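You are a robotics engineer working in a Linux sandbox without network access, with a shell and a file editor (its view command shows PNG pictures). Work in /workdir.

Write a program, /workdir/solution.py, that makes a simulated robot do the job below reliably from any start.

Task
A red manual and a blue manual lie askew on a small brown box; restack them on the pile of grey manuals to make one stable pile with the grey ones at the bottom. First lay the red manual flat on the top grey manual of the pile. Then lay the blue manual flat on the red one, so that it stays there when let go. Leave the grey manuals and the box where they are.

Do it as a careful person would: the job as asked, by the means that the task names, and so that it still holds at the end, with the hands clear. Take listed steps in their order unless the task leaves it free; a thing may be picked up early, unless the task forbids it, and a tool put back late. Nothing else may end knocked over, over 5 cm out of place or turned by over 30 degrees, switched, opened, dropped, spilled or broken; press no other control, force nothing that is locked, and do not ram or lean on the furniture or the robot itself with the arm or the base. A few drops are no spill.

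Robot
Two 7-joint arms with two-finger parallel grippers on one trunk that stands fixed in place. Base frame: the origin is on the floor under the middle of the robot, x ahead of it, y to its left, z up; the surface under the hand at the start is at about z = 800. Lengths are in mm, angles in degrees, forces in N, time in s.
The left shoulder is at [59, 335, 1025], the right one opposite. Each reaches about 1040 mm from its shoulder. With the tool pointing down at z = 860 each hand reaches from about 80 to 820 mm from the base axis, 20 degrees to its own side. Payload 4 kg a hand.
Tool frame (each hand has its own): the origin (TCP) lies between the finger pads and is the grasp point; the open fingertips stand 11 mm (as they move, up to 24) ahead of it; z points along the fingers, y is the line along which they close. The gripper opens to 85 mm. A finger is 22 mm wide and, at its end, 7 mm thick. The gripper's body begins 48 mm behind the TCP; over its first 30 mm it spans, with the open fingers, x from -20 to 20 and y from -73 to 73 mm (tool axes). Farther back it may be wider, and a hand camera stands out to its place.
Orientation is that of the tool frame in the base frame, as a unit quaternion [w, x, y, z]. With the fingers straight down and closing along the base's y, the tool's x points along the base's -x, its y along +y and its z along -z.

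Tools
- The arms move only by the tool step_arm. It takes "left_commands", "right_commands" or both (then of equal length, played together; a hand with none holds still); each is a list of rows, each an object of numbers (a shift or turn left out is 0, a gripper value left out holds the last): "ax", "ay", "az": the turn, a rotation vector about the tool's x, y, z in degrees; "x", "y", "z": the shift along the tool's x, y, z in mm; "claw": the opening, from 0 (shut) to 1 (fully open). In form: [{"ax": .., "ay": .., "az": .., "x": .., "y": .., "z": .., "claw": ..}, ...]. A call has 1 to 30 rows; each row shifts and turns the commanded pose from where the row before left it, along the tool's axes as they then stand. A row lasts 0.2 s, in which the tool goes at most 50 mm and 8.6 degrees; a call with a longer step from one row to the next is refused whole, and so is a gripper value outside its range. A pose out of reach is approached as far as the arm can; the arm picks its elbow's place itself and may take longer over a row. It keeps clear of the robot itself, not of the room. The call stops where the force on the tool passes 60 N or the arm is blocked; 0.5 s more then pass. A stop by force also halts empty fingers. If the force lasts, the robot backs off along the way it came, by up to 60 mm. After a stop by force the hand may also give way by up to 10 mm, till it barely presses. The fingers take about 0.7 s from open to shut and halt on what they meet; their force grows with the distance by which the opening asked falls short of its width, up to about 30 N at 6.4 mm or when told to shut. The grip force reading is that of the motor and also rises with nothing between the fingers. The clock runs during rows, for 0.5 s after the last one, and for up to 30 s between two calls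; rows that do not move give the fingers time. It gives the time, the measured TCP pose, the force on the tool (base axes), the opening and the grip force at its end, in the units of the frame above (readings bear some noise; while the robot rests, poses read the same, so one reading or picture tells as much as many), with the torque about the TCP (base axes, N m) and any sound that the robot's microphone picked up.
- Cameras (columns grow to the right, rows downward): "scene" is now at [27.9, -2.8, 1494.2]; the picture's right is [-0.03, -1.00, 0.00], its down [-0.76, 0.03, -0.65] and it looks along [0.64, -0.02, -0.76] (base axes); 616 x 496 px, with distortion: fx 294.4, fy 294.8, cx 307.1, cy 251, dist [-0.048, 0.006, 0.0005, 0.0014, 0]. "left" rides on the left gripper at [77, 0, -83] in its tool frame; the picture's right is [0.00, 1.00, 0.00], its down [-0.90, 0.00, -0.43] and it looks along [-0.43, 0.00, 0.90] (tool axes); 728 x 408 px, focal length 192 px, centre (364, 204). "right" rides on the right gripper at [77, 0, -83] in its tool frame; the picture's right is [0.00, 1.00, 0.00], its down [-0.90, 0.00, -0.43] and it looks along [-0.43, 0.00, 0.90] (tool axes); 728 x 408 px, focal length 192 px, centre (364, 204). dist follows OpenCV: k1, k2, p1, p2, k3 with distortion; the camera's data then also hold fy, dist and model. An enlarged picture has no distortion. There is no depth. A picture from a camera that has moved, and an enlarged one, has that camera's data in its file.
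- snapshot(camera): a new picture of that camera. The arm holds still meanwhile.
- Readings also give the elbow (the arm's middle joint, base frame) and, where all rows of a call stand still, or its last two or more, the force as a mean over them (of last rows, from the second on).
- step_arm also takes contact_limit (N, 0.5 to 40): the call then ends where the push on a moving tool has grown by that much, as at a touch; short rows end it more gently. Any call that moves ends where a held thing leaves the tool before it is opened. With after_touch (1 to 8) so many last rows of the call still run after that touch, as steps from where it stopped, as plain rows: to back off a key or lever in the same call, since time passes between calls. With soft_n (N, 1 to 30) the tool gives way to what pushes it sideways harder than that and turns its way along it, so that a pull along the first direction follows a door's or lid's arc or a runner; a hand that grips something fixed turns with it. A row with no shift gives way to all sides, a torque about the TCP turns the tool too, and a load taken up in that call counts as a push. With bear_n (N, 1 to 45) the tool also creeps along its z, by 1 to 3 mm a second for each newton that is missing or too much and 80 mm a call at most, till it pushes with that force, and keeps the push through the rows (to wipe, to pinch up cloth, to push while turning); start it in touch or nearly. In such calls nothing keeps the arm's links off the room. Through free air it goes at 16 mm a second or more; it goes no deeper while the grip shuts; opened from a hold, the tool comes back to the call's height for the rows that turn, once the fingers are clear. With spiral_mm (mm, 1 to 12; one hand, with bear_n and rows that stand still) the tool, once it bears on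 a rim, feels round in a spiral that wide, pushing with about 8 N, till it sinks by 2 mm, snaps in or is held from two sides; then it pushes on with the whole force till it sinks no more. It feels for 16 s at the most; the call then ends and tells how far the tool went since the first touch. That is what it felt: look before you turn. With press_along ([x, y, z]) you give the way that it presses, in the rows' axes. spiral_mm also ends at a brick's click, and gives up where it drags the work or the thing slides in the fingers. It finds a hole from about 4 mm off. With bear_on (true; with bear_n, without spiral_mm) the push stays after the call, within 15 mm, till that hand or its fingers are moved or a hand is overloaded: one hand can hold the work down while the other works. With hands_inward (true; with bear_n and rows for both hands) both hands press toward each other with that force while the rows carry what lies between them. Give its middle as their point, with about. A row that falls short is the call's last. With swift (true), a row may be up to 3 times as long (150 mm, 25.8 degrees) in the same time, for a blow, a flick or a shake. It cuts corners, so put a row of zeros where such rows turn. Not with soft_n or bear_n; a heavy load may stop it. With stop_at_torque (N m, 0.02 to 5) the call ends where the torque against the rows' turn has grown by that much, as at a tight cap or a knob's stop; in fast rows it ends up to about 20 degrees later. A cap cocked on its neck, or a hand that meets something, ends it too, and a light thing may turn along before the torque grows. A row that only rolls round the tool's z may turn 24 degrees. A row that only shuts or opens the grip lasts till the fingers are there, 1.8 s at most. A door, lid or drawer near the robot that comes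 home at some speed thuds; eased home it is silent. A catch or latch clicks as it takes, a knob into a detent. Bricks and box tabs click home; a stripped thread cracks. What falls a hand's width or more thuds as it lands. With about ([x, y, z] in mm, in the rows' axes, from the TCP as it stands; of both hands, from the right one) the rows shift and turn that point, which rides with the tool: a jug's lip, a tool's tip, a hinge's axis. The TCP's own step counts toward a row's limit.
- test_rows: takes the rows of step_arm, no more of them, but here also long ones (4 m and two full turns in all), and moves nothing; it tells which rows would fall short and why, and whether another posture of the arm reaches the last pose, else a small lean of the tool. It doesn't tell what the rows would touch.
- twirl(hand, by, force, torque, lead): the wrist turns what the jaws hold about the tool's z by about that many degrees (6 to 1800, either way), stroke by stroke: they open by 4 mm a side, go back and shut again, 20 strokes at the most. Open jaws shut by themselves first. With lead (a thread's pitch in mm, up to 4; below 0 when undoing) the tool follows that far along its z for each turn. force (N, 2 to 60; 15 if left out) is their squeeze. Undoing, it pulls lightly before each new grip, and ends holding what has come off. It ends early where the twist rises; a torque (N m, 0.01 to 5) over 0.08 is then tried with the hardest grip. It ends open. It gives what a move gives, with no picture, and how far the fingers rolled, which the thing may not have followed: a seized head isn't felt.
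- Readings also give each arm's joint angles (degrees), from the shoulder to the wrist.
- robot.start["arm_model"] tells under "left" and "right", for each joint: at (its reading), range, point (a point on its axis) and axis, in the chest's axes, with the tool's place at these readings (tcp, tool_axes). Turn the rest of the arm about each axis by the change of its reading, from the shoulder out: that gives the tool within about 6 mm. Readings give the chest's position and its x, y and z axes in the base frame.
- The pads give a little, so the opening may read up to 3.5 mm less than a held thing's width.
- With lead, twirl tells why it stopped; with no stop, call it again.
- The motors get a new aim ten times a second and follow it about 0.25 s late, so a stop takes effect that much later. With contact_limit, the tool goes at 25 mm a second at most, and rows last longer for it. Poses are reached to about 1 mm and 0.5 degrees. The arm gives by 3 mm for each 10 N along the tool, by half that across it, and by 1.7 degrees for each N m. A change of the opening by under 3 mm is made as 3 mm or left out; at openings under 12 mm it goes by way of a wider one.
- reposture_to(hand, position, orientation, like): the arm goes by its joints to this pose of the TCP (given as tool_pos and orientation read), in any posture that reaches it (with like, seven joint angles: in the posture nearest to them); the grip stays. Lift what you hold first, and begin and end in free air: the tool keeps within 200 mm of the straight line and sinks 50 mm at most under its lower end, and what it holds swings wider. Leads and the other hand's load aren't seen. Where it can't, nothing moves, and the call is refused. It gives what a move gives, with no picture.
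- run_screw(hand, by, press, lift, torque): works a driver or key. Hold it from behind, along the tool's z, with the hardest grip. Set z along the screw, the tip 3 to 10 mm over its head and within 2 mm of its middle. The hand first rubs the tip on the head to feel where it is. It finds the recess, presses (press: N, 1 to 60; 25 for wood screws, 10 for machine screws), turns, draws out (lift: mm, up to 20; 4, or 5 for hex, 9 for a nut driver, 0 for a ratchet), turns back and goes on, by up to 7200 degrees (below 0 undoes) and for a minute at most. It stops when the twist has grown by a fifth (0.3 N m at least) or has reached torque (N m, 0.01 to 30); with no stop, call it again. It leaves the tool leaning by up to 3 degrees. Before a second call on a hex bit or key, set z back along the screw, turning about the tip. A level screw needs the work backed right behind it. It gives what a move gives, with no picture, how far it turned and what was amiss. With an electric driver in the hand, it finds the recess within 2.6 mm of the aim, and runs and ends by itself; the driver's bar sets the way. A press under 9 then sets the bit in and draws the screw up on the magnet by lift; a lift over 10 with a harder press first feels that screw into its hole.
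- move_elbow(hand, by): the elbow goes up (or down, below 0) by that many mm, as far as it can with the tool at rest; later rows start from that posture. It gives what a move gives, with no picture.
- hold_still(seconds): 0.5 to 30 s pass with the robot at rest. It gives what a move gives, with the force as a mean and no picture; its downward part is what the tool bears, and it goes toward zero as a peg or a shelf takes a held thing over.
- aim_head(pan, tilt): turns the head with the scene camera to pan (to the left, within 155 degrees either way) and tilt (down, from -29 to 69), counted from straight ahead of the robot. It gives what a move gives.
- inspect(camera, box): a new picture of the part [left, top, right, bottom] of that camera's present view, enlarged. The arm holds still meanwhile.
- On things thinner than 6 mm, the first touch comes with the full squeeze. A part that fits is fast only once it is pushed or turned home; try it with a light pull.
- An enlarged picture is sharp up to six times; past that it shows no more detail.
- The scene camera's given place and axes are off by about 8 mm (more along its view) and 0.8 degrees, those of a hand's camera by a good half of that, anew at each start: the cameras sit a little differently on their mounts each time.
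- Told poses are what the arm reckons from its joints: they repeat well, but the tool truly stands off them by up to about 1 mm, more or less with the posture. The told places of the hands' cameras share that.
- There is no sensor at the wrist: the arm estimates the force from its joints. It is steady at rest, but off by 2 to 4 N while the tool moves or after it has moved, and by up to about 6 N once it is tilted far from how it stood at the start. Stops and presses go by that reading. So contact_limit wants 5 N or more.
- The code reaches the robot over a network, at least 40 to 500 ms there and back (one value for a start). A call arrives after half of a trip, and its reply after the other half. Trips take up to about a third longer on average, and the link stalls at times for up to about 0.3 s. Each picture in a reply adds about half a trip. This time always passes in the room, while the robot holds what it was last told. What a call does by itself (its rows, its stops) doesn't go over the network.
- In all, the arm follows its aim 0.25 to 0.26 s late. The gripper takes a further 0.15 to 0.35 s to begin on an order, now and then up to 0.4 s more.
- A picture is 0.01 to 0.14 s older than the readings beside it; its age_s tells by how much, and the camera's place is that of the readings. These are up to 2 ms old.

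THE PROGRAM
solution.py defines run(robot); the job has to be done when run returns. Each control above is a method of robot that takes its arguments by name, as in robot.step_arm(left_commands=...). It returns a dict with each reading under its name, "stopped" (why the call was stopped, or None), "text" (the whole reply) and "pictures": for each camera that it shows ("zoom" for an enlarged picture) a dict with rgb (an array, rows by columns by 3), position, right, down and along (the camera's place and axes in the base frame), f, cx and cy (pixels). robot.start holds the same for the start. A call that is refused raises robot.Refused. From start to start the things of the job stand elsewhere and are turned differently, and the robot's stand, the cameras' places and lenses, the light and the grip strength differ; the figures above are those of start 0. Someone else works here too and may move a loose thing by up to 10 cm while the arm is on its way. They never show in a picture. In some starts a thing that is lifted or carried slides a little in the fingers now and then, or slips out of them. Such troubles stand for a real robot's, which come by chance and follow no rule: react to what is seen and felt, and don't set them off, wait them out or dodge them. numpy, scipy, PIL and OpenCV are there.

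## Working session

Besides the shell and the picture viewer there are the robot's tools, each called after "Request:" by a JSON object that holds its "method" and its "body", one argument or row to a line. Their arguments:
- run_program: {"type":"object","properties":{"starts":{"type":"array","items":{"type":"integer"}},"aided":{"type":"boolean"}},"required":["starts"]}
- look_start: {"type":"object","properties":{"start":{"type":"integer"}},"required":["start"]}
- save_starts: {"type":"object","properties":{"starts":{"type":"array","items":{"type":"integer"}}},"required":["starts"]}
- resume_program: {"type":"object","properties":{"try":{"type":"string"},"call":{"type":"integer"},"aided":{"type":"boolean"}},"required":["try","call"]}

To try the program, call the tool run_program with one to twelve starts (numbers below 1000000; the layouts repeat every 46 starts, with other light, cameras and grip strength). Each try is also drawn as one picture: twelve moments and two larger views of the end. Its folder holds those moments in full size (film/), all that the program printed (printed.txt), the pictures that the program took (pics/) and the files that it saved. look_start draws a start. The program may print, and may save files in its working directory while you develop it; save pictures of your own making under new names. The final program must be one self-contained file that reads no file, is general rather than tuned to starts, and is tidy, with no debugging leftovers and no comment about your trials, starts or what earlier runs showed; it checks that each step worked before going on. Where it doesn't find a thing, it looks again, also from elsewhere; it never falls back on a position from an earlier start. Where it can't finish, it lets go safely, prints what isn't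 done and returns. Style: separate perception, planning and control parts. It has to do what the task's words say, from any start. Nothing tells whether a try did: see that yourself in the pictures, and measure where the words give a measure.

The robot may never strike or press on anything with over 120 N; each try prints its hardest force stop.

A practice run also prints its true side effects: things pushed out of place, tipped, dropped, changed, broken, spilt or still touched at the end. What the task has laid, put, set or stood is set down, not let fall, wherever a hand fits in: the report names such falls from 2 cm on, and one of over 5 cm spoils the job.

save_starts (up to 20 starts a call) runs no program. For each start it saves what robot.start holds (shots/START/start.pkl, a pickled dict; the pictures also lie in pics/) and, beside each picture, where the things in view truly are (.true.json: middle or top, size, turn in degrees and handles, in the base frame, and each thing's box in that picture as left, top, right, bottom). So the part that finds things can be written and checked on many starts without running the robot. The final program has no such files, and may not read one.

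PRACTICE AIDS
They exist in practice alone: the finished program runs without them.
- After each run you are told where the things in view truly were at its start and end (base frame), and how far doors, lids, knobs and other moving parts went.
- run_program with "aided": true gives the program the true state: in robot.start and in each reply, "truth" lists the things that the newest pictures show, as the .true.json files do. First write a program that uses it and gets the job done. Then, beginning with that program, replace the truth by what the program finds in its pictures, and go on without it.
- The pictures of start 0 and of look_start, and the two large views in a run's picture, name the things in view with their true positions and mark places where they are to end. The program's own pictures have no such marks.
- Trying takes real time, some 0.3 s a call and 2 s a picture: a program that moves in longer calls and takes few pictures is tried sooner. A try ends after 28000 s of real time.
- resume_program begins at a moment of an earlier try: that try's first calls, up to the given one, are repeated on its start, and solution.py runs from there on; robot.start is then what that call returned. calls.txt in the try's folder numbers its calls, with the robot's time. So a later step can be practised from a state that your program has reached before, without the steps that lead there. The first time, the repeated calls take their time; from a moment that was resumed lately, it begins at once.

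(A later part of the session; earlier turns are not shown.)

Request:
{"method": "run_program", "body": {
  "starts": [4,5,9],
  "aided": true
}}

```text
start 4: the program crashed; ended at 103 s after 53 calls; force stops 0; side effects: lab manual on the floor; lab manual doesn't lie flat; picture: runs/005_start4/film.png
truly, at the start (base frame, mm): lab manual middle [629.0, 50.0, 903.0], turned -30.0 degrees; lab manual middle [777.0, 226.0, 830.0], turned 49.0 degrees; lab manual middle [636.0, 43.0, 891.0], turned -45.0 degrees; burn paper box middle [636.0, 43.0, 842.0], turned -45.0 degrees
truly, at the end (base frame, mm): lab manual middle [131.0, -552.0, 6.0], turned 104.0 degrees; lab manual middle [777.0, 226.0, 830.0], turned 49.0 degrees; lab manual middle [672.0, -106.0, 861.0], turned -12.0 degrees; burn paper box middle [636.0, 42.0, 842.0], turned -45.0 degrees; tied lead coil middle [812.0, -36.0, 828.0], turned 66.0 degrees; tied lead coil middle [812.0, -36.0, 809.0], turned 29.0 degrees; tied lead coil middle [807.0, -228.0, 809.0], turned -44.0 degrees; tied lead coil middle [816.0, -242.0, 828.0], turned 5.0 degrees; lab manual middle [777.0, 226.0, 818.0], turned 42.0 degrees; lab manual middle [777.0, 226.0, 806.0], turned 35.0 degrees
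, 283.2, 916.0] F[-2.7, 0.0, -2.7] w76.4/0.0 q[-29, 102, -70, 136, 18, -118, 176] e[417.1, 538.0, 944.1]  
  #40 move_e l t78.5 p[618.1, 283.2, 916.0] F[-2.8, 0.0, -2.5] w76.4/0.1 q[-29, 102, -70, 136, 18, -118, 176] e[417.1, 538.0, 944.1]  
  #41 step_a l t80.4 p[618.0, 283.3, 915.9] F[-0.9, -0.3, -2.9] w13.1/38.0 q[-29, 102, -71, 136, 17, -117, 176] e[417.1, 538.0, 944.1]  
  #42 inspec scene [769,244,897]34/9 [777,226,830]49/0 [637,43,891]-45/0
MOVED [739.3 258.8 842. ] [777. 226. 830.] 49.00000000000001
RESTING [  0. -50. -12.] 0.0
  #43 step_a l t82.1 p[616.2, 283.9, 920.1] F[-1.0, -0.6, -5.6] w13.1/38.2 q[-29, 101, -72, 137, 16, -118, 176] e[417.0, 540.0, 949.0]  
  #44 move_e l t83.2 p[616.3, 284.0, 920.1] F[-1.0, -0.6, -5.5] w13.1/38.1 q[-29, 101, -72, 137, 16, -117, 176] e[417.0, 540.0, 949.0]  
  #45 step_a l t85.2 p[618.2, 285.2, 953.2] F[-1.4, -0.2, -6.3] w13.1/37.9 q[-29, 97, -76, 138, 11, -117, 176] e[418.9, 544.0, 979.8]  
  #46 move_e l t86.4 p[618.2, 285.5, 953.4] F[-2.4, -0.4, -7.3] w13.1/38.5 q[-29, 97, -76, 138, 11, -117, 176] e[419.2, 545.1, 980.0]  
  #47 repost l t93.7 p[499.7, -66.3, 1049.5] F[-2.0, 0.0, -3.8] w14.4/37.7 q[71, 43, -1, 87, -103, -84, 140] e[157.1, 59.1, 1331.0]  
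  #48 step_a l t95.2 p[499.7, -66.3, 1050.6] F[-2.8, 0.1, -1.5] w43.5/0.1 q[71, 43, -1, 87, -103, -84, 140] e[157.0, 59.1, 1332.0]  
  #49 step_a l t97.4 p[499.4, -65.9, 940.4] F[-2.3, -0.4, -2.4] w43.5/0.1 q[76, 63, 4, 88, -96, -89, 119] e[157.0, -33.0, 1214.8]  ['heard: thud']
  #50 step_a l t99.2 p[499.0, -65.4, 890.5] F[-3.5, -0.3, -2.6] w43.5/0.2 q[76, 69, 4, 85, -97, -89, 116] e[162.0, -50.0, 1174.0]  
  #51 inspec scene [131,-552,6]104/180 [777,226,830]49/0 [672,-106,861]-12/25
MOVED [636.  43. 891.] [ 672. -106.  861.] -12.000000000000005
  #52 inspec scene [131,-552,6]104/180 [777,226,830]49/0 [672,-106,861]-12/25
  #53 step_a l t102.6 p[500.6, -66.6, 991.2] F[-2.8, -0.2, -1.4] w43.5/0.1 q[76, 57, 4, 89, -96, -89, 124] e[151.9, -11.0, 1253.0]  
Traceback (most recent call last):
  File "solution.py", line 768, in run
    _run(_Logged(robot))
    ~~~~^^^^^^^^^^^^^^^^
  File "solution.py", line 705, in run
    hold,goal=plan_pinch(L.model,W[name],W[on],blocks(),blocks())
    ^^^^^^^^^
TypeError: cannot unpack non-iterable NoneType object

start 5: the program ran to its end; ended at 144 s after 81 calls; force stops 0; side effects: none; picture: runs/005_start5/film.png
truly, at the start (base frame, mm): lab manual middle [480.0, -310.0, 903.0], turned -75.0 degrees; lab manual middle [900.0, -219.0, 830.0], turned 4.0 degrees; lab manual middle [480.0, -320.0, 891.0], turned -90.0 degrees; burn paper box middle [480.0, -320.0, 842.0], turned -90.0 degrees; tied lead coil middle [600.0, -559.0, 828.0], turned -53.0 degrees; tied lead coil middle [600.0, -559.0, 809.0], turned -90.0 degrees
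truly, at the end (base frame, mm): lab manual middle [903.0, -217.0, 842.0], turned 3.0 degrees; lab manual middle [900.0, -220.0, 830.0], turned 4.0 degrees; lab manual middle [896.0, -220.0, 854.0], turned 4.0 degrees; lab manual middle [900.0, -219.0, 818.0], turned -3.0 degrees; lab manual middle [900.0, -219.0, 806.0], turned -10.0 degrees; tied lead coil middle [740.0, -429.0, 828.0], turned 21.0 degrees; tied lead coil middle [740.0, -429.0, 809.0], turned -16.0 degrees; burn paper box middle [480.0, -320.0, 842.0], turned -90.0 degrees; tied lead coil middle [600.0, -559.0, 828.0], turned -53.0 degrees; tied lead coil middle [600.0, -559.0, 809.0], turned -90.0 degrees; tied lead coil middle [800.0, -589.0, 847.0], turned 132.0 degrees; tied lead coil middle [800.0, -589.0, 828.0], turned 95.0 degrees; tied lead coil middle [800.0, -589.0, 809.0], turned 58.0 degrees
 w12.0/33.3 q[33, 73, -18, 76, -27, -63, 118] e[399.9, 116.9, 1152.0]  
  #64 step_a l t117.3 p[775.1, -135.9, 871.4] F[0.1, 2.1, -2.2] w52.1/0.2 q[33, 73, -18, 76, -27, -63, 118] e[400.2, 117.0, 1151.1]  
  #65 step_a l t119.5 p[726.6, -123.1, 872.1] F[-0.8, 1.1, -1.5] w52.1/0.0 q[34, 70, -19, 86, -27, -71, 116] e[392.0, 116.1, 1168.9]  
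  #66 step_a l t120.9 p[726.3, -123.5, 922.0] F[0.1, 0.1, -2.1] w52.1/0.1 q[33, 64, -21, 88, -30, -68, 118] e[381.0, 129.0, 1208.9]  
  #67 step_a l t122.3 p[726.2, -123.5, 921.7] F[0.1, 0.1, -2.0] w0.0/22.4 q[33, 64, -21, 88, -30, -68, 118] e[381.0, 129.0, 1208.9]  
  #68 inspec scene [901,-218,842]3/0 [900,-220,830]4/0 [857,-222,854]2/0 [900,-219,818]-3/0 [900,-219,806]-10/0
RESTING [ 0.9 -1.7  0. ] -1.0
  #69 step_a l t125.5 p[723.3, -239.4, 915.4] F[-1.6, 3.3, -1.0] w0.0/22.2 q[41, 66, -28, 55, -80, -47, 172] e[353.1, 85.1, 1201.0]  
  #70 step_a l t127.3 p[722.0, -238.2, 864.5] F[-2.3, 1.9, -0.8] w0.0/22.1 q[42, 69, -26, 56, -76, -46, 165] e[358.0, 74.1, 1176.0]  
  #71 step_a l t131.0 p[779.5, -236.1, 867.7] F[-1.2, -0.4, 0.3] w0.0/22.3 q[42, 73, -17, 45, -88, -37, 175] e[361.0, 65.1, 1152.0]  
  #72 step_a l t133.6 p[740.4, -238.2, 878.1] F[0.5, 1.1, -1.1] w0.0/21.4 q[44, 68, -16, 53, -85, -40, 169] e[343.2, 62.0, 1184.0]  
  #73 step_a l t134.8 p[739.9, -238.2, 913.6] F[-1.0, 1.1, -1.1] w0.0/21.6 q[44, 65, -18, 53, -88, -41, 174] e[340.2, 71.0, 1203.0]  
  #74 inspec scene [903,-217,842]3/0 [900,-220,830]4/0 [896,-220,854]4/0 [900,-219,818]-3/0 [900,-219,806]-10/0
PUSHED [-5.1 -1.7  0. ] 1.0
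  #75 step_a l t135.8 p[745.8, -237.3, 913.5] F[-0.6, 1.8, 0.4] w0.0/22.3 q[44, 66, -18, 51, -89, -41, 175] e[341.8, 70.0, 1198.0]  
  #76 step_a l t137.8 p[761.3, -237.7, 864.7] F[2.5, 0.8, -0.1] w0.0/21.8 q[44, 72, -17, 46, -88, -41, 174] e[351.1, 55.1, 1154.0]  
  #77 step_a l t139.6 p[778.1, -232.2, 865.8] F[-0.1, 0.9, 0.9] w0.0/22.2 q[44, 73, -15, 44, -91, -39, 175] e[355.0, 57.2, 1150.1]  
  #78 step_a l t140.4 p[775.6, -232.4, 869.8] F[0.4, 1.1, -1.2] w0.0/22.2 q[43, 73, -18, 44, -88, -41, 175] e[358.8, 61.9, 1151.9]  
  #79 step_a l t141.2 p[775.4, -232.4, 874.6] F[-0.1, 1.6, -2.0] w0.0/21.8 q[42, 72, -19, 44, -88, -40, 176] e[358.9, 65.0, 1155.0]  
  #80 inspec scene [903,-217,842]3/0 [900,-220,830]4/0 [896,-220,854]4/0 [900,-219,818]-3/0 [900,-219,806]-10/0
PUSHED [-5.1 -1.7  0. ] 1.0
  #81 step_a l t143.6 p[716.4, -220.8, 975.1] F[-1.6, 0.5, -1.6] w0.0/21.6 q[43, 58, -21, 58, -90, -46, 174] e[324.1, 92.0, 1250.0]

start 9: the program ran to its end; ended at 150 s after 75 calls; force stops 0; side effects: none; picture: runs/005_start9/film.png
truly, at the start (base frame, mm): lab manual middle [629.0, 50.0, 903.0], turned -30.0 degrees; lab manual middle [1022.0, 471.0, 830.0], turned 49.0 degrees; lab manual middle [636.0, 43.0, 891.0], turned -45.0 degrees; burn paper box middle [636.0, 43.0, 842.0], turned -45.0 degrees
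truly, at the end (base frame, mm): lab manual middle [1022.0, 473.0, 842.0], turned 50.0 degrees; lab manual middle [1022.0, 470.0, 830.0], turned 49.0 degrees; lab manual middle [1021.0, 470.0, 854.0], turned 50.0 degrees; tied lead coil middle [1057.0, 209.0, 828.0], turned 66.0 degrees; lab manual middle [1022.0, 471.0, 818.0], turned 42.0 degrees; tied lead coil middle [1057.0, 209.0, 809.0], turned 29.0 degrees; lab manual middle [1022.0, 471.0, 806.0], turned 35.0 degrees; tied lead coil middle [1050.0, 18.0, 828.0], turned -8.0 degrees; burn paper box middle [636.0, 43.0, 842.0], turned -45.0 degrees; tied lead coil middle [1050.0, 18.0, 809.0], turned -45.0 degrees; tied lead coil middle [1213.0, 138.0, 847.0], turned 177.0 degrees; tied lead coil middle [1213.0, 138.0, 828.0], turned 140.0 degrees; tied lead coil middle [1213.0, 138.0, 809.0], turned 103.0 degrees
11.7] F[1.8, -0.4, -3.3] w12.0/36.5 q[-25, 63, -10, 111, 58, -79, 89] e[395.0, 495.0, 1219.0]  
  #57 step_a l t115.0 p[772.5, 359.9, 911.6] F[3.3, -0.3, -3.0] w12.0/36.5 q[-19, 64, -15, 111, 18, -80, 101] e[413.3, 460.0, 1214.1]  
  #58 step_a l t118.0 p[874.8, 430.5, 911.6] F[2.2, 0.3, -2.4] w12.0/36.8 q[-8, 70, -20, 84, -26, -73, 118] e[450.0, 387.9, 1172.9]  
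  #59 inspec scene [1021,472,842]50/0 [1022,470,830]49/0 [998,439,911]52/1
IN HAND [ 9.3 -3.5 -1.2] 1.873736021418381 1
  #60 step_a l t120.3 p[872.6, 436.0, 881.3] F[3.1, 0.6, -3.5] w12.0/36.8 q[-10, 70, -21, 85, -24, -68, 116] e[446.9, 404.8, 1173.2]  
  #61 step_a l t122.3 p[872.7, 436.0, 882.1] F[2.7, 0.0, -3.5] w12.0/36.5 q[-10, 70, -21, 85, -24, -68, 116] e[446.9, 404.9, 1171.8]  
  #62 inspec scene [1021,472,842]50/0 [1022,470,830]49/0 [996,439,873]50/6
  #63 step_a l t124.5 p[872.9, 436.1, 872.3] F[2.1, -0.3, -2.7] w12.0/37.0 q[-10, 71, -21, 85, -23, -68, 115] e[450.0, 405.0, 1163.9]  
  #64 step_a l t127.5 p[873.8, 435.5, 872.1] F[1.9, -0.4, -0.2] w52.0/0.1 q[-10, 71, -20, 84, -23, -68, 115] e[451.0, 403.1, 1162.8]  
  #65 step_a l t129.8 p[827.5, 414.9, 871.2] F[3.2, 1.0, 0.8] w52.0/0.0 q[-9, 69, -21, 94, -24, -76, 113] e[447.0, 396.8, 1177.1]  
  #66 step_a l t131.4 p[827.0, 415.1, 921.3] F[2.8, 0.3, 0.5] w52.0/0.1 q[-10, 63, -23, 96, -26, -74, 116] e[427.1, 400.1, 1218.0]  
  #67 step_a l t133.0 p[827.1, 415.0, 921.3] F[2.8, 0.3, 0.4] w0.0/29.9 q[-10, 63, -23, 96, -26, -74, 116] e[427.1, 400.1, 1218.0]  
  #68 inspec scene [1021,472,842]50/0 [1022,470,830]49/0 [992,437,854]50/0
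RESTING [-0.5 -0.3  0. ] 0.0
  #69 step_a l t136.6 p[909.6, 331.1, 915.2] F[2.0, -0.1, 0.8] w0.0/29.9 q[1, 66, -32, 55, -79, -58, 169] e[444.0, 327.0, 1197.1]  
  #70 step_a l t138.6 p[908.7, 330.4, 864.7] F[2.0, 0.7, 0.3] w0.0/30.0 q[2, 70, -30, 56, -76, -56, 163] e[455.0, 321.0, 1171.0]  
  #71 step_a l t143.4 p[948.3, 377.0, 865.3] F[2.1, -1.9, -0.2] w0.0/30.1 q[0, 74, -30, 46, -78, -51, 172] e[464.0, 338.1, 1143.1]  
  #72 step_a l t145.3 p[920.3, 344.5, 879.6] F[1.7, 0.2, 0.2] w0.0/29.5 q[1, 70, -30, 54, -77, -54, 166] e[453.8, 328.0, 1174.1]  
  #73 step_a l t146.7 p[919.9, 344.1, 913.5] F[2.7, -0.4, 0.2] w0.0/29.7 q[1, 67, -32, 54, -79, -56, 170] e[447.0, 331.7, 1189.9]  
  #74 inspec scene [1022,473,842]50/0 [1022,470,830]49/0 [1021,470,854]50/0
PUSHED [-1.5 -1.3  0. ] 0.0
  #75 step_a l t149.5 p[871.3, 310.1, 1013.4] F[0.5, -0.4, 0.7] w0.0/29.6 q[2, 56, -35, 61, -85, -62, 173] e[404.9, 325.9, 1266.1]
```

```bash
cd /workdir/runs; head -48 005_start4/printed.txt | cut -c1-330; ls 005_start4
```

```text
  #1 step_a r t3.5 p[299.9, -480.1, 1200.2] F[-0.5, 1.1, 0.8] w85.1/0.0 q[-11, -4, 19, 82, 1, 102, 175] e[32.0, -331.1, 1444.9]  
  #2 step_a l t7.6 p[279.8, 520.3, 1149.8] F[0.9, -1.6, 0.6] w85.1/0.0 q[55, -24, 64, 92, 22, 98, 171] e[-27.2, 470.0, 1412.0]  
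  #3 inspec scene [629,50,903]-30/0 [777,226,830]49/0 [636,43,891]-45/0
0.92 times; it has an f, cx and cy of its own
  #4 inspec scene [629,50,903]-30/0 [777,226,830]49/0 [636,43,891]-45/0
  #5 inspec scene [629,50,903]-30/0 [777,226,830]49/0 [636,43,891]-45/0
  #6 step_a l t13.5 p[565.1, 112.4, 1094.1] F[-1.3, -1.0, -0.5] w85.1/0.1 q[175, -52, 93, 52, 57, 111, 150] e[387.9, 343.9, 1289.0]  
  #7 inspec left [629,50,903]-30/0 [777,226,830]49/0 [636,43,891]-45/0
  #8 repost l t26.1 p[552.7, 155.3, 1049.6] F[-1.1, 0.2, -1.9] w85.1/0.0 q[-5, 15, 0, 116, 103, -46, -64] e[166.0, 345.1, 1432.2]  
  #9 inspec left [629,50,903]-30/0 [777,226,830]49/0 [636,43,891]-45/0
  #10 inspec left [629,50,903]-30/0 [777,226,830]49/0 [636,43,891]-45/0
  #11 step_a l t32.6 p[571.7, 245.1, 1050.1] F[-0.8, -1.3, -2.7] w85.1/0.0 q[-20, 21, 0, 112, 104, -60, 35] e[197.1, 387.2, 1419.0]  
  #12 inspec left [629,50,903]-30/0 [777,226,830]49/0 [636,43,891]-45/0
  #13 inspec scene [629,50,903]-30/0 [777,226,830]49/0 [636,43,891]-45/0
  #14 step_a l t35.9 p[571.6, 245.0, 1049.9] F[-0.8, -1.2, -2.6] w44.5/0.0 q[-20, 21, 0, 112, 104, -60, 35] e[197.1, 387.2, 1419.0]  
  #15 step_a l t38.4 p[572.0, 245.0, 953.3] F[-0.1, -1.5, -3.8] w44.5/0.1 q[-32, 56, -7, 120, 82, -84, 87] e[350.0, 519.1, 1263.8]  
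  #16 step_a l t40.0 p[572.2, 244.8, 902.4] F[-1.4, -0.3, -4.8] w44.5/0.1 q[-32, 63, -7, 118, 83, -84, 92] e[375.7, 534.1, 1214.3]  
  #17 inspec scene [629,50,903]-30/0 [777,226,830]49/0 [636,43,891]-45/0
  #18 step_a l t44.4 p[610.2, 192.2, 904.3] F[-0.6, 1.1, -4.0] w44.5/0.0 q[-25, 64, -10, 115, 74, -81, 91] e[398.9, 493.1, 1213.1]  
  #19 step_a l t46.2 p[610.2, 192.3, 903.9] F[-1.0, 0.5, -3.5] w12.0/37.6 q[-25, 64, -10, 115, 74, -80, 91] e[398.9, 493.1, 1213.1]  
  #20 inspec scene [629,50,903]-30/0 [777,226,830]49/0 [636,43,891]-45/0
  #21 step_a l t48.7 p[610.5, 192.4, 925.2] F[-0.5, -0.3, -8.0] w12.0/37.8 q[-25, 60, -11, 116, 74, -80, 88] e[388.0, 488.9, 1236.0]  
  #22 inspec scene [629,50,922]-30/1 [777,226,830]49/0 [636,43,891]-45/0
  #23 inspec scene [629,50,922]-30/1 [777,226,830]49/0 [636,43,891]-45/0
  #24 step_a l t52.8 p[589.2, 242.5, 922.1] F[-3.0, 0.2, -8.8] w12.0/37.3 q[-25, 65, -16, 138, 44, -96, 115] e[403.1, 496.9, 1201.9]  
  #25 step_a l t55.8 p[584.4, 268.5, 921.7] F[-2.5, 0.6, -6.7] w12.0/37.7 q[-29, 93, -55, 144, 21, -117, 160] e[424.9, 538.9, 1009.9]  
  #26 step_a l t57.4 p[587.7, 269.6, 921.0] F[-1.4, -0.1, -6.0] w12.0/37.9 q[-30, 102, -66, 142, 24, -117, 175] e[411.9, 544.1, 939.0]  
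  #27 move_e l t58.6 p[587.7, 269.5, 921.2] F[-1.3, -0.1, -6.1] w12.0/37.8 q[-30, 102, -66, 142, 24, -117, 175] e[411.9, 544.0, 940.1]  
  #28 inspec scene [716,205,919]26/1 [777,226,830]49/0 [636,43,891]-45/0
IN HAND [ 0.2  0.1 -2.6] 0.2816488101109371 1
  #29 step_a l t61.6 p[600.5, 275.8, 912.0] F[-1.4, 0.9, -6.9] w12.0/37.8 q[-30, 103, -67, 139, 23, -118, 175] e[413.0, 541.1, 936.2]  
  #30 move_e l t62.7 p[600.3, 276.0, 912.1] F[-1.3, 1.1, -6.9] w12.0/37.9 q[-30, 103, -67, 139, 23, -118, 175] e[413.1, 542.2, 936.2]  
  #31 step_a l t66.5 p[614.5, 280.2, 901.0] F[-4.7, -1.5, -2.2] w12.0/37.6 q[-30, 104, -67, 135, 23, -117, 174] e[412.1, 539.0, 926.1]  
  #32 move_e l t67.7 p[614.6, 280.2, 901.0] F[-4.5, -1.7, -2.2] w12.0/37.8 q[-30, 104, -67, 135, 23, -117, 174] e[412.1, 539.0, 926.1]  
  #33 inspec scene [748,226,899]31/1 [777,226,830]49/0 [637,43,892]-45/1
  #34 step_a l t70.0 p[618.7, 282.8, 895.9] F[-3.5, 0.9, -0.1] w12.3/37.5 q[-29, 104, -67, 134, 22, -117, 174] e[413.1, 535.9, 924.9]  
  #35 move_e l t71.2 p[618.5, 282.8, 896.5] F[-2.5, 0.9, -0.1] w12.3/37.7 q[-29, 104, -67, 134, 22, -117, 174] e[413.9, 535.9, 925.0]  
  #36 step_a l t73.7 p[618.5, 282.5, 896.0] F[-1.7, 0.3, -2.3] w76.4/0.1 q[-29, 104, -68, 134, 21, -118, 175] e[415.2, 535.0, 929.2]  
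  #37 step_a l t75.0 p[615.9, 283.0, 894.6] F[-1.1, 0.8, -0.8] w76.4/0.1 q[-29, 104, -68, 135, 22, -118, 175] e[413.9, 535.0, 925.1]  
  #38 move_e l t76.2 p[616.0, 283.0, 895.1] F[-1.3, 0.4, -0.9] w76.4/0.1 q[-29, 104, -68, 135, 22, -118, 175] e[413.9, 535.0, 925.1]  
  #39 step_a l t77.4 p[618.1, 283.2, 916.0] F[-2.7, 0.0, -2.7] w76.4/0.0 q[-29, 102, -70, 136, 18, -118, 176] e[417.1, 538.0, 944.1]  
  #40 move_e l t78.5 p[618.1, 283.2, 916.0] F[-2.8, 0.0, -2.5] w76.4/0.1 q[-29, 102, -70, 136, 18, -118, 176] e[417.1, 538.0, 944.1]  
  #41 step_a l t80.4 p[618.0, 283.3, 915.9] F[-0.9, -0.3, -2.9] w13.1/38.0 q[-29, 102, -71, 136, 17, -117, 176] e[417.1, 538.0, 944.1]  
  #42 inspec scene [769,244,897]34/9 [777,226,830]49/0 [637,43,891]-45/0
MOVED [739.3 258.8 842. ] [777. 226. 830.] 49.00000000000001
RESTING [  0. -50. -12.] 0.0
  #43 step_a l t82.1 p[616.2, 283.9, 920.1] F[-1.0, -0.6, -5.6] w13.1/38.2 q[-29, 101, -72, 137, 16, -118, 176] e[417.0, 540.0, 949.0]  
  #44 move_e l t83.2 p[616.3, 284.0, 920.1] F[-1.0, -0.6, -5.5] w13.1/38.1 q[-29, 101, -72, 137, 16, -117, 176] e[417.0, 540.0, 949.0]  
calls.txt
film
film.png
log.jsonl
pics
printed.txt
solution.py
```

View /workdir/runs/005_start4/film.png

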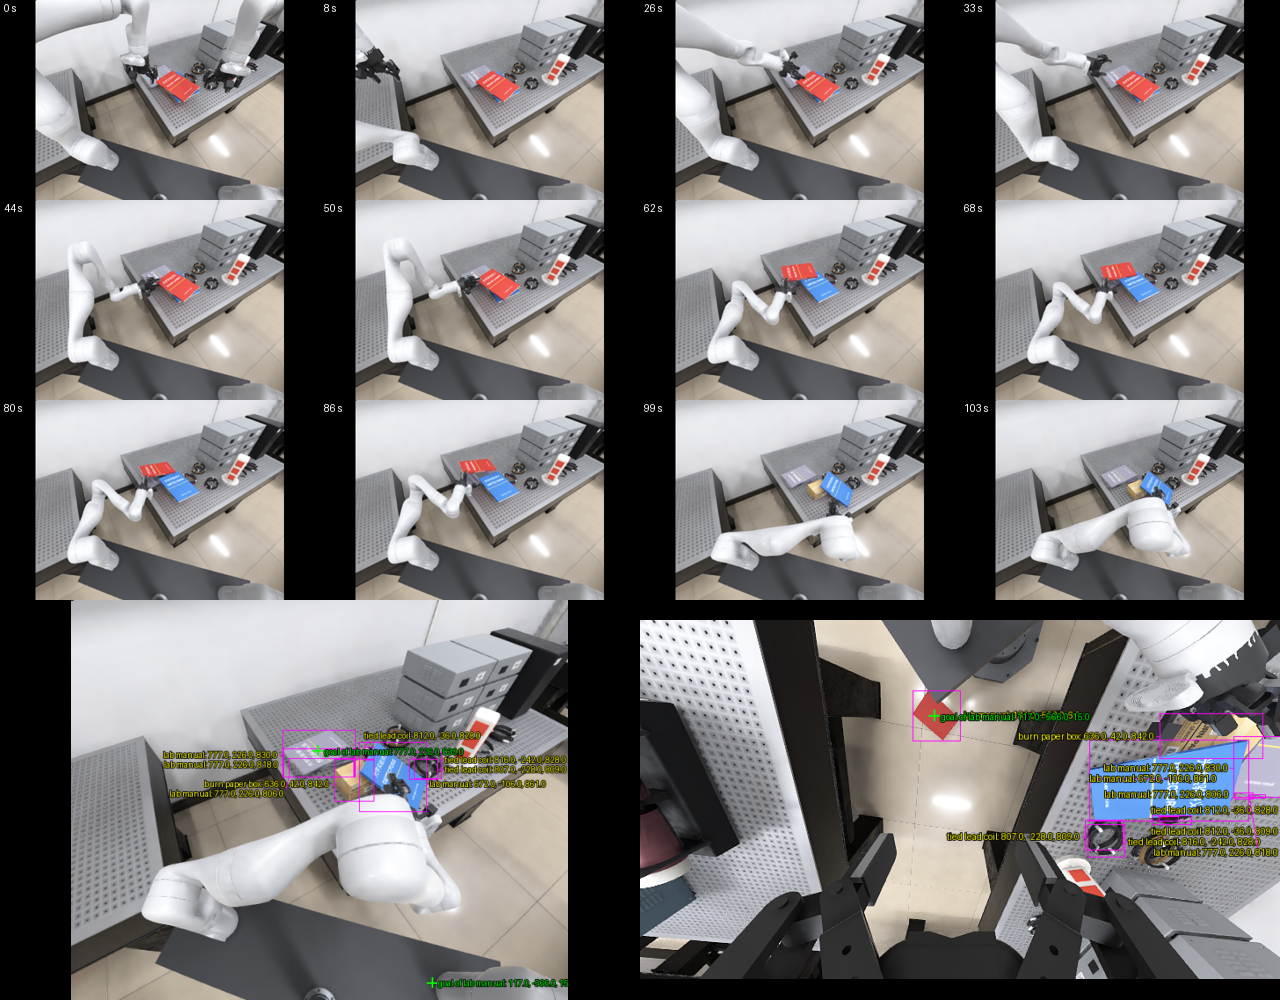

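```bash
cd /workdir; ls -la src dev runs; cat src/a_head.py src/b_perception.py
```

```text
dev:
total 48
drwxr-xr-x 2 agent agent 4096 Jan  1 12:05 .
drwxr-xr-x 9 agent agent 4096 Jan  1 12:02 ..
-rw-r--r-- 1 agent agent 4857 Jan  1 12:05 aided_job.py
-rw-r--r-- 1 agent agent 2560 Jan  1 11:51 base.py
-rw-r--r-- 1 agent agent 1220 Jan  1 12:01 col.py
-rw-r--r-- 1 agent agent 1911 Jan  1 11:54 kin.py
-rw-r--r-- 1 agent agent 1814 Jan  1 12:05 logwrap.py
-rw-r--r-- 1 agent agent  681 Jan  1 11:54 mont.py
-rw-r--r-- 1 agent agent 1624 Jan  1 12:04 tp.py
-rw-r--r-- 1 agent agent 2108 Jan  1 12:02 tv.py
-rw-r--r-- 1 agent agent 1126 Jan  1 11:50 util.py

runs:
total 28
drwxr-xr-x 7 agent agent 4096 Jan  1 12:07 .
drwxr-xr-x 9 agent agent 4096 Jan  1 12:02 ..
drwxr-xr-x 4 agent agent 4096 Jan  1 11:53 003_start0
drwxr-xr-x 4 agent agent 4096 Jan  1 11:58 004_start18
drwxr-xr-x 4 agent agent 4096 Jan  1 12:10 005_start4
drwxr-xr-x 4 agent agent 4096 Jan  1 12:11 005_start5
drwxr-xr-x 4 agent agent 4096 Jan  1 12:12 005_start9

src:
total 44
drwxr-xr-x 2 agent agent  4096 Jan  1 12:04 .
drwxr-xr-x 9 agent agent  4096 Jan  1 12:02 ..
-rw-r--r-- 1 agent agent  3105 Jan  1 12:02 a_head.py
-rw-r--r-- 1 agent agent  9996 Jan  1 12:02 b_perception.py
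-rw-r--r-- 1 agent agent 15281 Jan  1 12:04 d_planning.py
-rw-r--r-- 1 agent agent  2933 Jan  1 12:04 e_control.py
"""Restack the red and then the blue manual on the pile of grey manuals.

The left hand, held level, pinches a manual where it overhangs, carries it over,
rests its far edge on the pile and lowers its near edge by opening the fingers.
The manual then juts out a little, and two fingertips push it square.

Lengths are in mm and angles in degrees, in the base frame unless said otherwise.
"""
from collections import namedtuple

import cv2
import numpy as np
from scipy.ndimage import gaussian_filter1d, maximum_filter1d
from scipy.optimize import least_squares
from scipy.spatial.transform import Rotation

MANUAL = np.array([185.0, 260.0, 12.0])     # width, length, thickness
THICKNESS = MANUAL[2]
TABLE_Z = 800.0
UP = np.array([0.0, 0.0, 1.0])


class Trouble(Exception):
    """A step could not be done."""


# ================================================================ geometry

def unit(vector):
    return vector / np.linalg.norm(vector, axis=-1, keepdims=True)


def turn(rotation_vector):
    return Rotation.from_rotvec(rotation_vector, degrees=True).as_matrix()


def turn_between(start, end):
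    """The rotation vector, in the axes of start, that leads to end."""
    return Rotation.from_matrix(start.T @ end).as_rotvec(degrees=True)


def heading(vector):
    return np.degrees(np.arctan2(vector[1], vector[0]))


def wrap(angle, period=360.0):
    return (angle + period / 2) % period - period / 2


class Pose:
    """A place and its axes (as columns); a @ b is the pose b, given in the frame a."""

    def __init__(self, place, axes=np.eye(3)):
        self.place = np.array(place, float)
        self.axes = axes

    def __matmul__(self, other):
        return Pose(self.to_world(other.place), self.axes @ other.axes)

    def inverse(self):
        return Pose(-self.place @ self.axes, self.axes.T)

    def to_world(self, points):
        return np.asarray(points) @ self.axes.T + self.place

    def to_local(self, points):
        return (np.asarray(points) - self.place) @ self.axes

    def shifted(self, shift):
        return Pose(self.place + shift, self.axes)

    def stepped(self, step):
        """Shifted by step[:3] and turned by step[3:], both in its own axes."""
        return self @ Pose(step[:3], turn(step[3:]))

    def toward(self, other, share):
        return Pose(self.place + share * (other.place - self.place),
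                    self.axes @ turn(share * turn_between(self.axes, other.axes)))

    def gap_to(self, other):
        """Distance and angle to another pose."""
        return (np.linalg.norm(other.place - self.place),
                np.linalg.norm(turn_between(self.axes, other.axes)))

    @property
    def yaw(self):
        return heading(self.axes[:, 0])

    @property
    def tilt(self):
        return np.degrees(np.arccos(np.clip(self.axes[2, 2], -1, 1)))


def flat_pose(place, yaw):
    return Pose(place, turn(yaw * UP))


def cover_corners(size=MANUAL):
    """The corners of a manual's upper face in its own frame, in order around it."""
    return np.array([[-1, -1, 1], [1, -1, 1], [1, 1, 1], [-1, 1, 1]]) * size / 2


# ================================================================ perception

# Points seen on straight lines of a cover: their rays in the camera's frame, and
# for each the index of its line. Lines 0 to 3 are the edges; 4 is the yellow stripe.
Marks = namedtuple("Marks", "rays lines")
Sighting = namedtuple("Sighting", "view pose marks support")
STRIPE = 4
LINE_FROM = np.vstack([cover_corners(), [-MANUAL[0] / 2, 0, THICKNESS / 2]])
LINE_TO = np.vstack([np.roll(cover_corners(), -1, 0), [MANUAL[0] / 2, 0, THICKNESS / 2]])
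SAMPLES = 48            # points looked at along each line

# How far a fit may stray from its guess: mm along, then degrees about the manual's axes.
FLAT_ANY_HEIGHT = np.array([200, 200, 60, 0.01, 0.01, 60])
FLAT_KNOWN_HEIGHT = np.array([200, 200, 0.01, 0.01, 0.01, 60])
IN_HAND = np.array([60, 60, 2.5, 1.5, 1.5, 30])
FREE = np.array([200, 200, 60, 20, 20, 60])


class View:
    """An undistorted picture, with the pose of its camera as told and as corrected."""

    def __init__(self, picture, mount_error):
        axes = np.column_stack([picture[name] for name in ("right", "down", "along")])
        self.told = Pose(picture["position"], Rotation.from_matrix(axes).as_matrix())
        self.camera = self.told.stepped(mount_error)
        self.focal = picture["f"]
        self.centre = np.array([picture["cx"], picture["cy"]]) - 0.5
        self.rgb = picture["rgb"].astype(np.float32)
        red, green, blue = np.moveaxis(np.log(self.rgb + 8), 2, 0)
        # Lightness, redness and blueness, relative to the greys of the room.
        colour = np.dstack([green, red - green, blue - green])
        plain = (green > 4.2) & (np.abs(colour[..., 1:]).max(2) < 0.3)
        self.colour = colour - np.median(colour[plain] if plain.any() else colour[0], axis=0)

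    def project(self, points):
        local = self.camera.to_local(points)
        return self.centre + self.focal * local[..., :2] / np.maximum(local[..., 2:], 1e-3)

    def sample(self, image, points):
        """The image's values at a two-dimensional grid of points; NaN outside it."""
        pixels = np.clip(self.project(points), -9, 9999).astype(np.float32)
        return cv2.remap(image, pixels, None, cv2.INTER_LINEAR, borderValue=(np.nan,) * 3)


def has_colour(colours, name):
    light, red, blue = np.moveaxis(colours, -1, 0)
    if name == "red":
        return (red > 0.55) & (light > -1.6)
    if name == "blue":
        return (red < -0.3) & (blue > 0.2) & (light > -1.3)
    return (blue > 0.04) & (blue < 0.2) & (np.abs(red) < 0.08) & (light > -0.6)


def plane_grid(pose, half_x, half_y, step):
    """Points on the plane of a manual's cover, rows along its y and columns along its x."""
    x, y = np.meshgrid(np.arange(-half_x, half_x + 1, step), np.arange(-half_y, half_y + 1, step))
    return pose.to_world(np.dstack([x, y, np.full(x.shape, THICKNESS / 2)]))


def search_flat(view, name, around, radius, count=1):
    """Rough poses of a flat manual of this colour, at the height of around, best first."""
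    step = 6.0
    points = plane_grid(Pose(around), radius + 160, radius + 160, step)
    colours = view.sample(cv2.GaussianBlur(view.colour, (0, 0), 1.0), points)
    matching = has_colour(colours, name)
    hiding = has_colour(colours, "red") | has_colour(colours, "blue") | (colours[..., 0] < -0.7)
    inside_score = np.where(matching, 1.0, np.where(hiding, 0.0, -0.6)).astype(np.float32)
    if name != "red":
        inside_score[has_colour(colours, "red")] = 0.1
    cells = np.arange(-32, 33) * step
    grid = np.dstack([*np.meshgrid(cells, cells), np.zeros((65, 65))])
    yaws = np.arange(0, 180, 3.0)
    scores = []
    for yaw in yaws:
        outside = (np.abs(grid @ turn(yaw * UP)) - MANUAL / 2)[..., :2].max(2)
        cover = np.clip(0.5 - outside / step, 0, 1).astype(np.float32)
        rim = ((outside > 4) & (outside < 30)).astype(np.float32)
        scores.append((cv2.filter2D(inside_score, -1, cover) -
                       cv2.filter2D(matching.astype(np.float32), -1, rim)) / cover.sum())
    best, best_yaw = np.max(scores, 0), yaws[np.argmax(scores, 0)]
    best[np.linalg.norm(points[..., :2] - around[:2], axis=2) > radius] = -1
    poses = []
    while len(poses) < count and best.max() > 0.05:
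        cell = np.unravel_index(best.argmax(), best.shape)
        poses.append(flat_pose(points[cell] - THICKNESS / 2 * UP, best_yaw[cell]))
        best[np.linalg.norm(points - points[cell], axis=2) < 120] = -1
    return poses


def cover_colour(view, name, pose):
    """The colour of the lit cover and the share of the cover that shows it."""
    colours = view.sample(view.colour, plane_grid(pose, *(MANUAL[:2] / 2 - 3), 3.0))
    matching = has_colour(colours, name)
    if matching.sum() < 30:
        return None, 0.0
    found = colours[matching]
    return np.median(found[found[:, 0] >= np.percentile(found[:, 0], 30)], axis=0), matching.mean()


def strongest_line(score, slant):
    """For each row of score, the column on the straight line that gathers most of it."""
    rows, columns = score.shape
    shifts = np.outer(np.arange(-slant, slant + 1), np.linspace(-1, 1, rows)).round().astype(int)
    padded = np.pad(score, ((0, 0), (slant, slant)))
    sums = padded[np.arange(rows)[:, None], shifts[..., None] + np.arange(columns) + slant].sum(1)
    lean, column = np.unravel_index(sums.argmax(), sums.shape)
    return np.clip(column + shifts[lean], 0, columns - 1)


def trace_line(view, pose, line, cover, reach, slant):
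    """Points on one line of the cover, looked for within reach of where pose puts it."""
    start, end = pose.to_world([LINE_FROM[line], LINE_TO[line]])
    outward = np.cross(unit(end - start), pose.axes[:, 2])
    first, last, beside = view.project(np.array([start, end, (start + end) / 2 + outward]))
    along = unit(last - first + 1e-9)
    pixels_per_mm = abs((beside - first) @ [along[1], -along[0]])
    if not 0.2 < pixels_per_mm < 20:
        return np.zeros((0, 3))
    step = max(0.5 / pixels_per_mm, 0.3)
    margin = 10
    offsets = np.arange(-int(reach / step) - margin, int(reach / step) + margin + 1) * step
    shares = np.linspace(0.02, 0.98, SAMPLES * 4)[:, None, None]
    points = start + shares * (end - start) + offsets[:, None] * outward

    def profiles(image):
        return view.sample(image, points).reshape(SAMPLES, 4, -1, 3).mean(1)

    if line == STRIPE:
        yellow = gaussian_filter1d(profiles(view.rgb) @ [0, 1, -1], 1.0, axis=1)
        strength = yellow - np.maximum(np.roll(yellow, 9, 1), np.roll(yellow, -9, 1))
        score = np.clip(strength / 25 - 0.2, 0, 1)
    else:
        colours = profiles(view.colour)
        slope = gaussian_filter1d(colours, 1.2, axis=1, order=1) * [1.0, 1.5, 2.5]
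        strength = np.linalg.norm(slope, axis=2)
        unlike = (np.roll(gaussian_filter1d(colours, 1.5, axis=1), 6, 1) - cover) / [
            0.17, 0.05 + 0.2 * abs(cover[1]), 0.045 + 0.2 * abs(cover[2])]
        score = np.clip(strength / 0.016 - 0.4, 0, 1) * np.exp(-0.5 * (unlike ** 2).sum(2))
    strength, score = np.nan_to_num(strength), np.nan_to_num(score)
    peaks = strength >= maximum_filter1d(strength, 5, axis=1)
    score *= peaks
    score[:, :margin] = score[:, -margin:] = 0
    spread = gaussian_filter1d(score, 1.3, axis=1)
    found = []
    for row, column in enumerate(strongest_line(spread, int(slant / step))):
        low = max(column - 2, 0)
        column = low + score[row, low:column + 3].argmax()
        if score[row, column] > 0.25:
            before, peak, after = strength[row, column - 1:column + 2]
            fine = 0.5 * (after - before) / max(2 * peak - before - after, 1e-9)
            found.append(points[4 * row:4 * row + 4, column].mean(0) + fine * step * outward)
    return np.reshape(found, (-1, 3))


def trace_marks(view, pose, lines, cover, reach, slant):
    found = [trace_line(view, pose, line, cover, reach, slant) for line in lines]
    found = [points if len(points) >= 4 else points[:0] for points in found]
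    return Marks(unit(view.camera.to_local(np.vstack(found))),
                 np.repeat(lines, [len(points) for points in found]))


def misses(marks, camera, pose):
    """By how many mm each mark misses its line. The stripe tells a direction only."""
    seen = camera.inverse() @ pose
    normals = unit(np.cross(seen.to_world(LINE_FROM), seen.to_world(LINE_TO)))
    miss = (normals[marks.lines] * marks.rays).sum(1) * np.linalg.norm(seen.place)
    stripe = marks.lines == STRIPE
    if stripe.any():
        miss[stripe] -= np.clip(miss[stripe].mean(), -3, 3)
    return miss


def soften(miss, scale=0.5):
    """Misses in units of their noise, with the large ones damped."""
    return np.sign(miss) * np.sqrt(np.log1p((miss / scale) ** 2)) / 2


def fit_manual(view, name, guess, freedom, reach=14.0):
    """Fit a manual's edges and stripe to a picture. Returns a Sighting or None."""
    pose, step = guess, np.zeros(6)
    passes = [([STRIPE], 2 * reach, reach, 5.0), (range(5), reach, reach / 2, 3.0),
              (range(5), reach / 2, 3, 1.0), (range(5), 3.5, 1.5, 0.5)]
    for lines, within, slant, scale in passes:
        cover, _ = cover_colour(view, name, pose)
        if cover is None:
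            return None
        marks = trace_marks(view, pose, list(lines), cover, within, slant)
        if len(marks.lines) < 14:
            continue
        loose = np.minimum(freedom, [200, 200, 0.01, 0.01, 0.01, 60]) if len(lines) == 1 else freedom

        def residuals(scaled):
            miss = misses(marks, view.camera, guess.stepped(scaled * loose))
            return np.concatenate([soften(miss, scale), scaled])

        step = least_squares(residuals, step / loose, method="lm", max_nfev=200).x * loose
        pose = guess.stepped(step)
    good = np.abs(misses(marks, view.camera, pose)) < 1.0
    marks = Marks(marks.rays[good], marks.lines[good])
    return Sighting(view, pose, marks, np.bincount(marks.lines, minlength=5) / SAMPLES)
```

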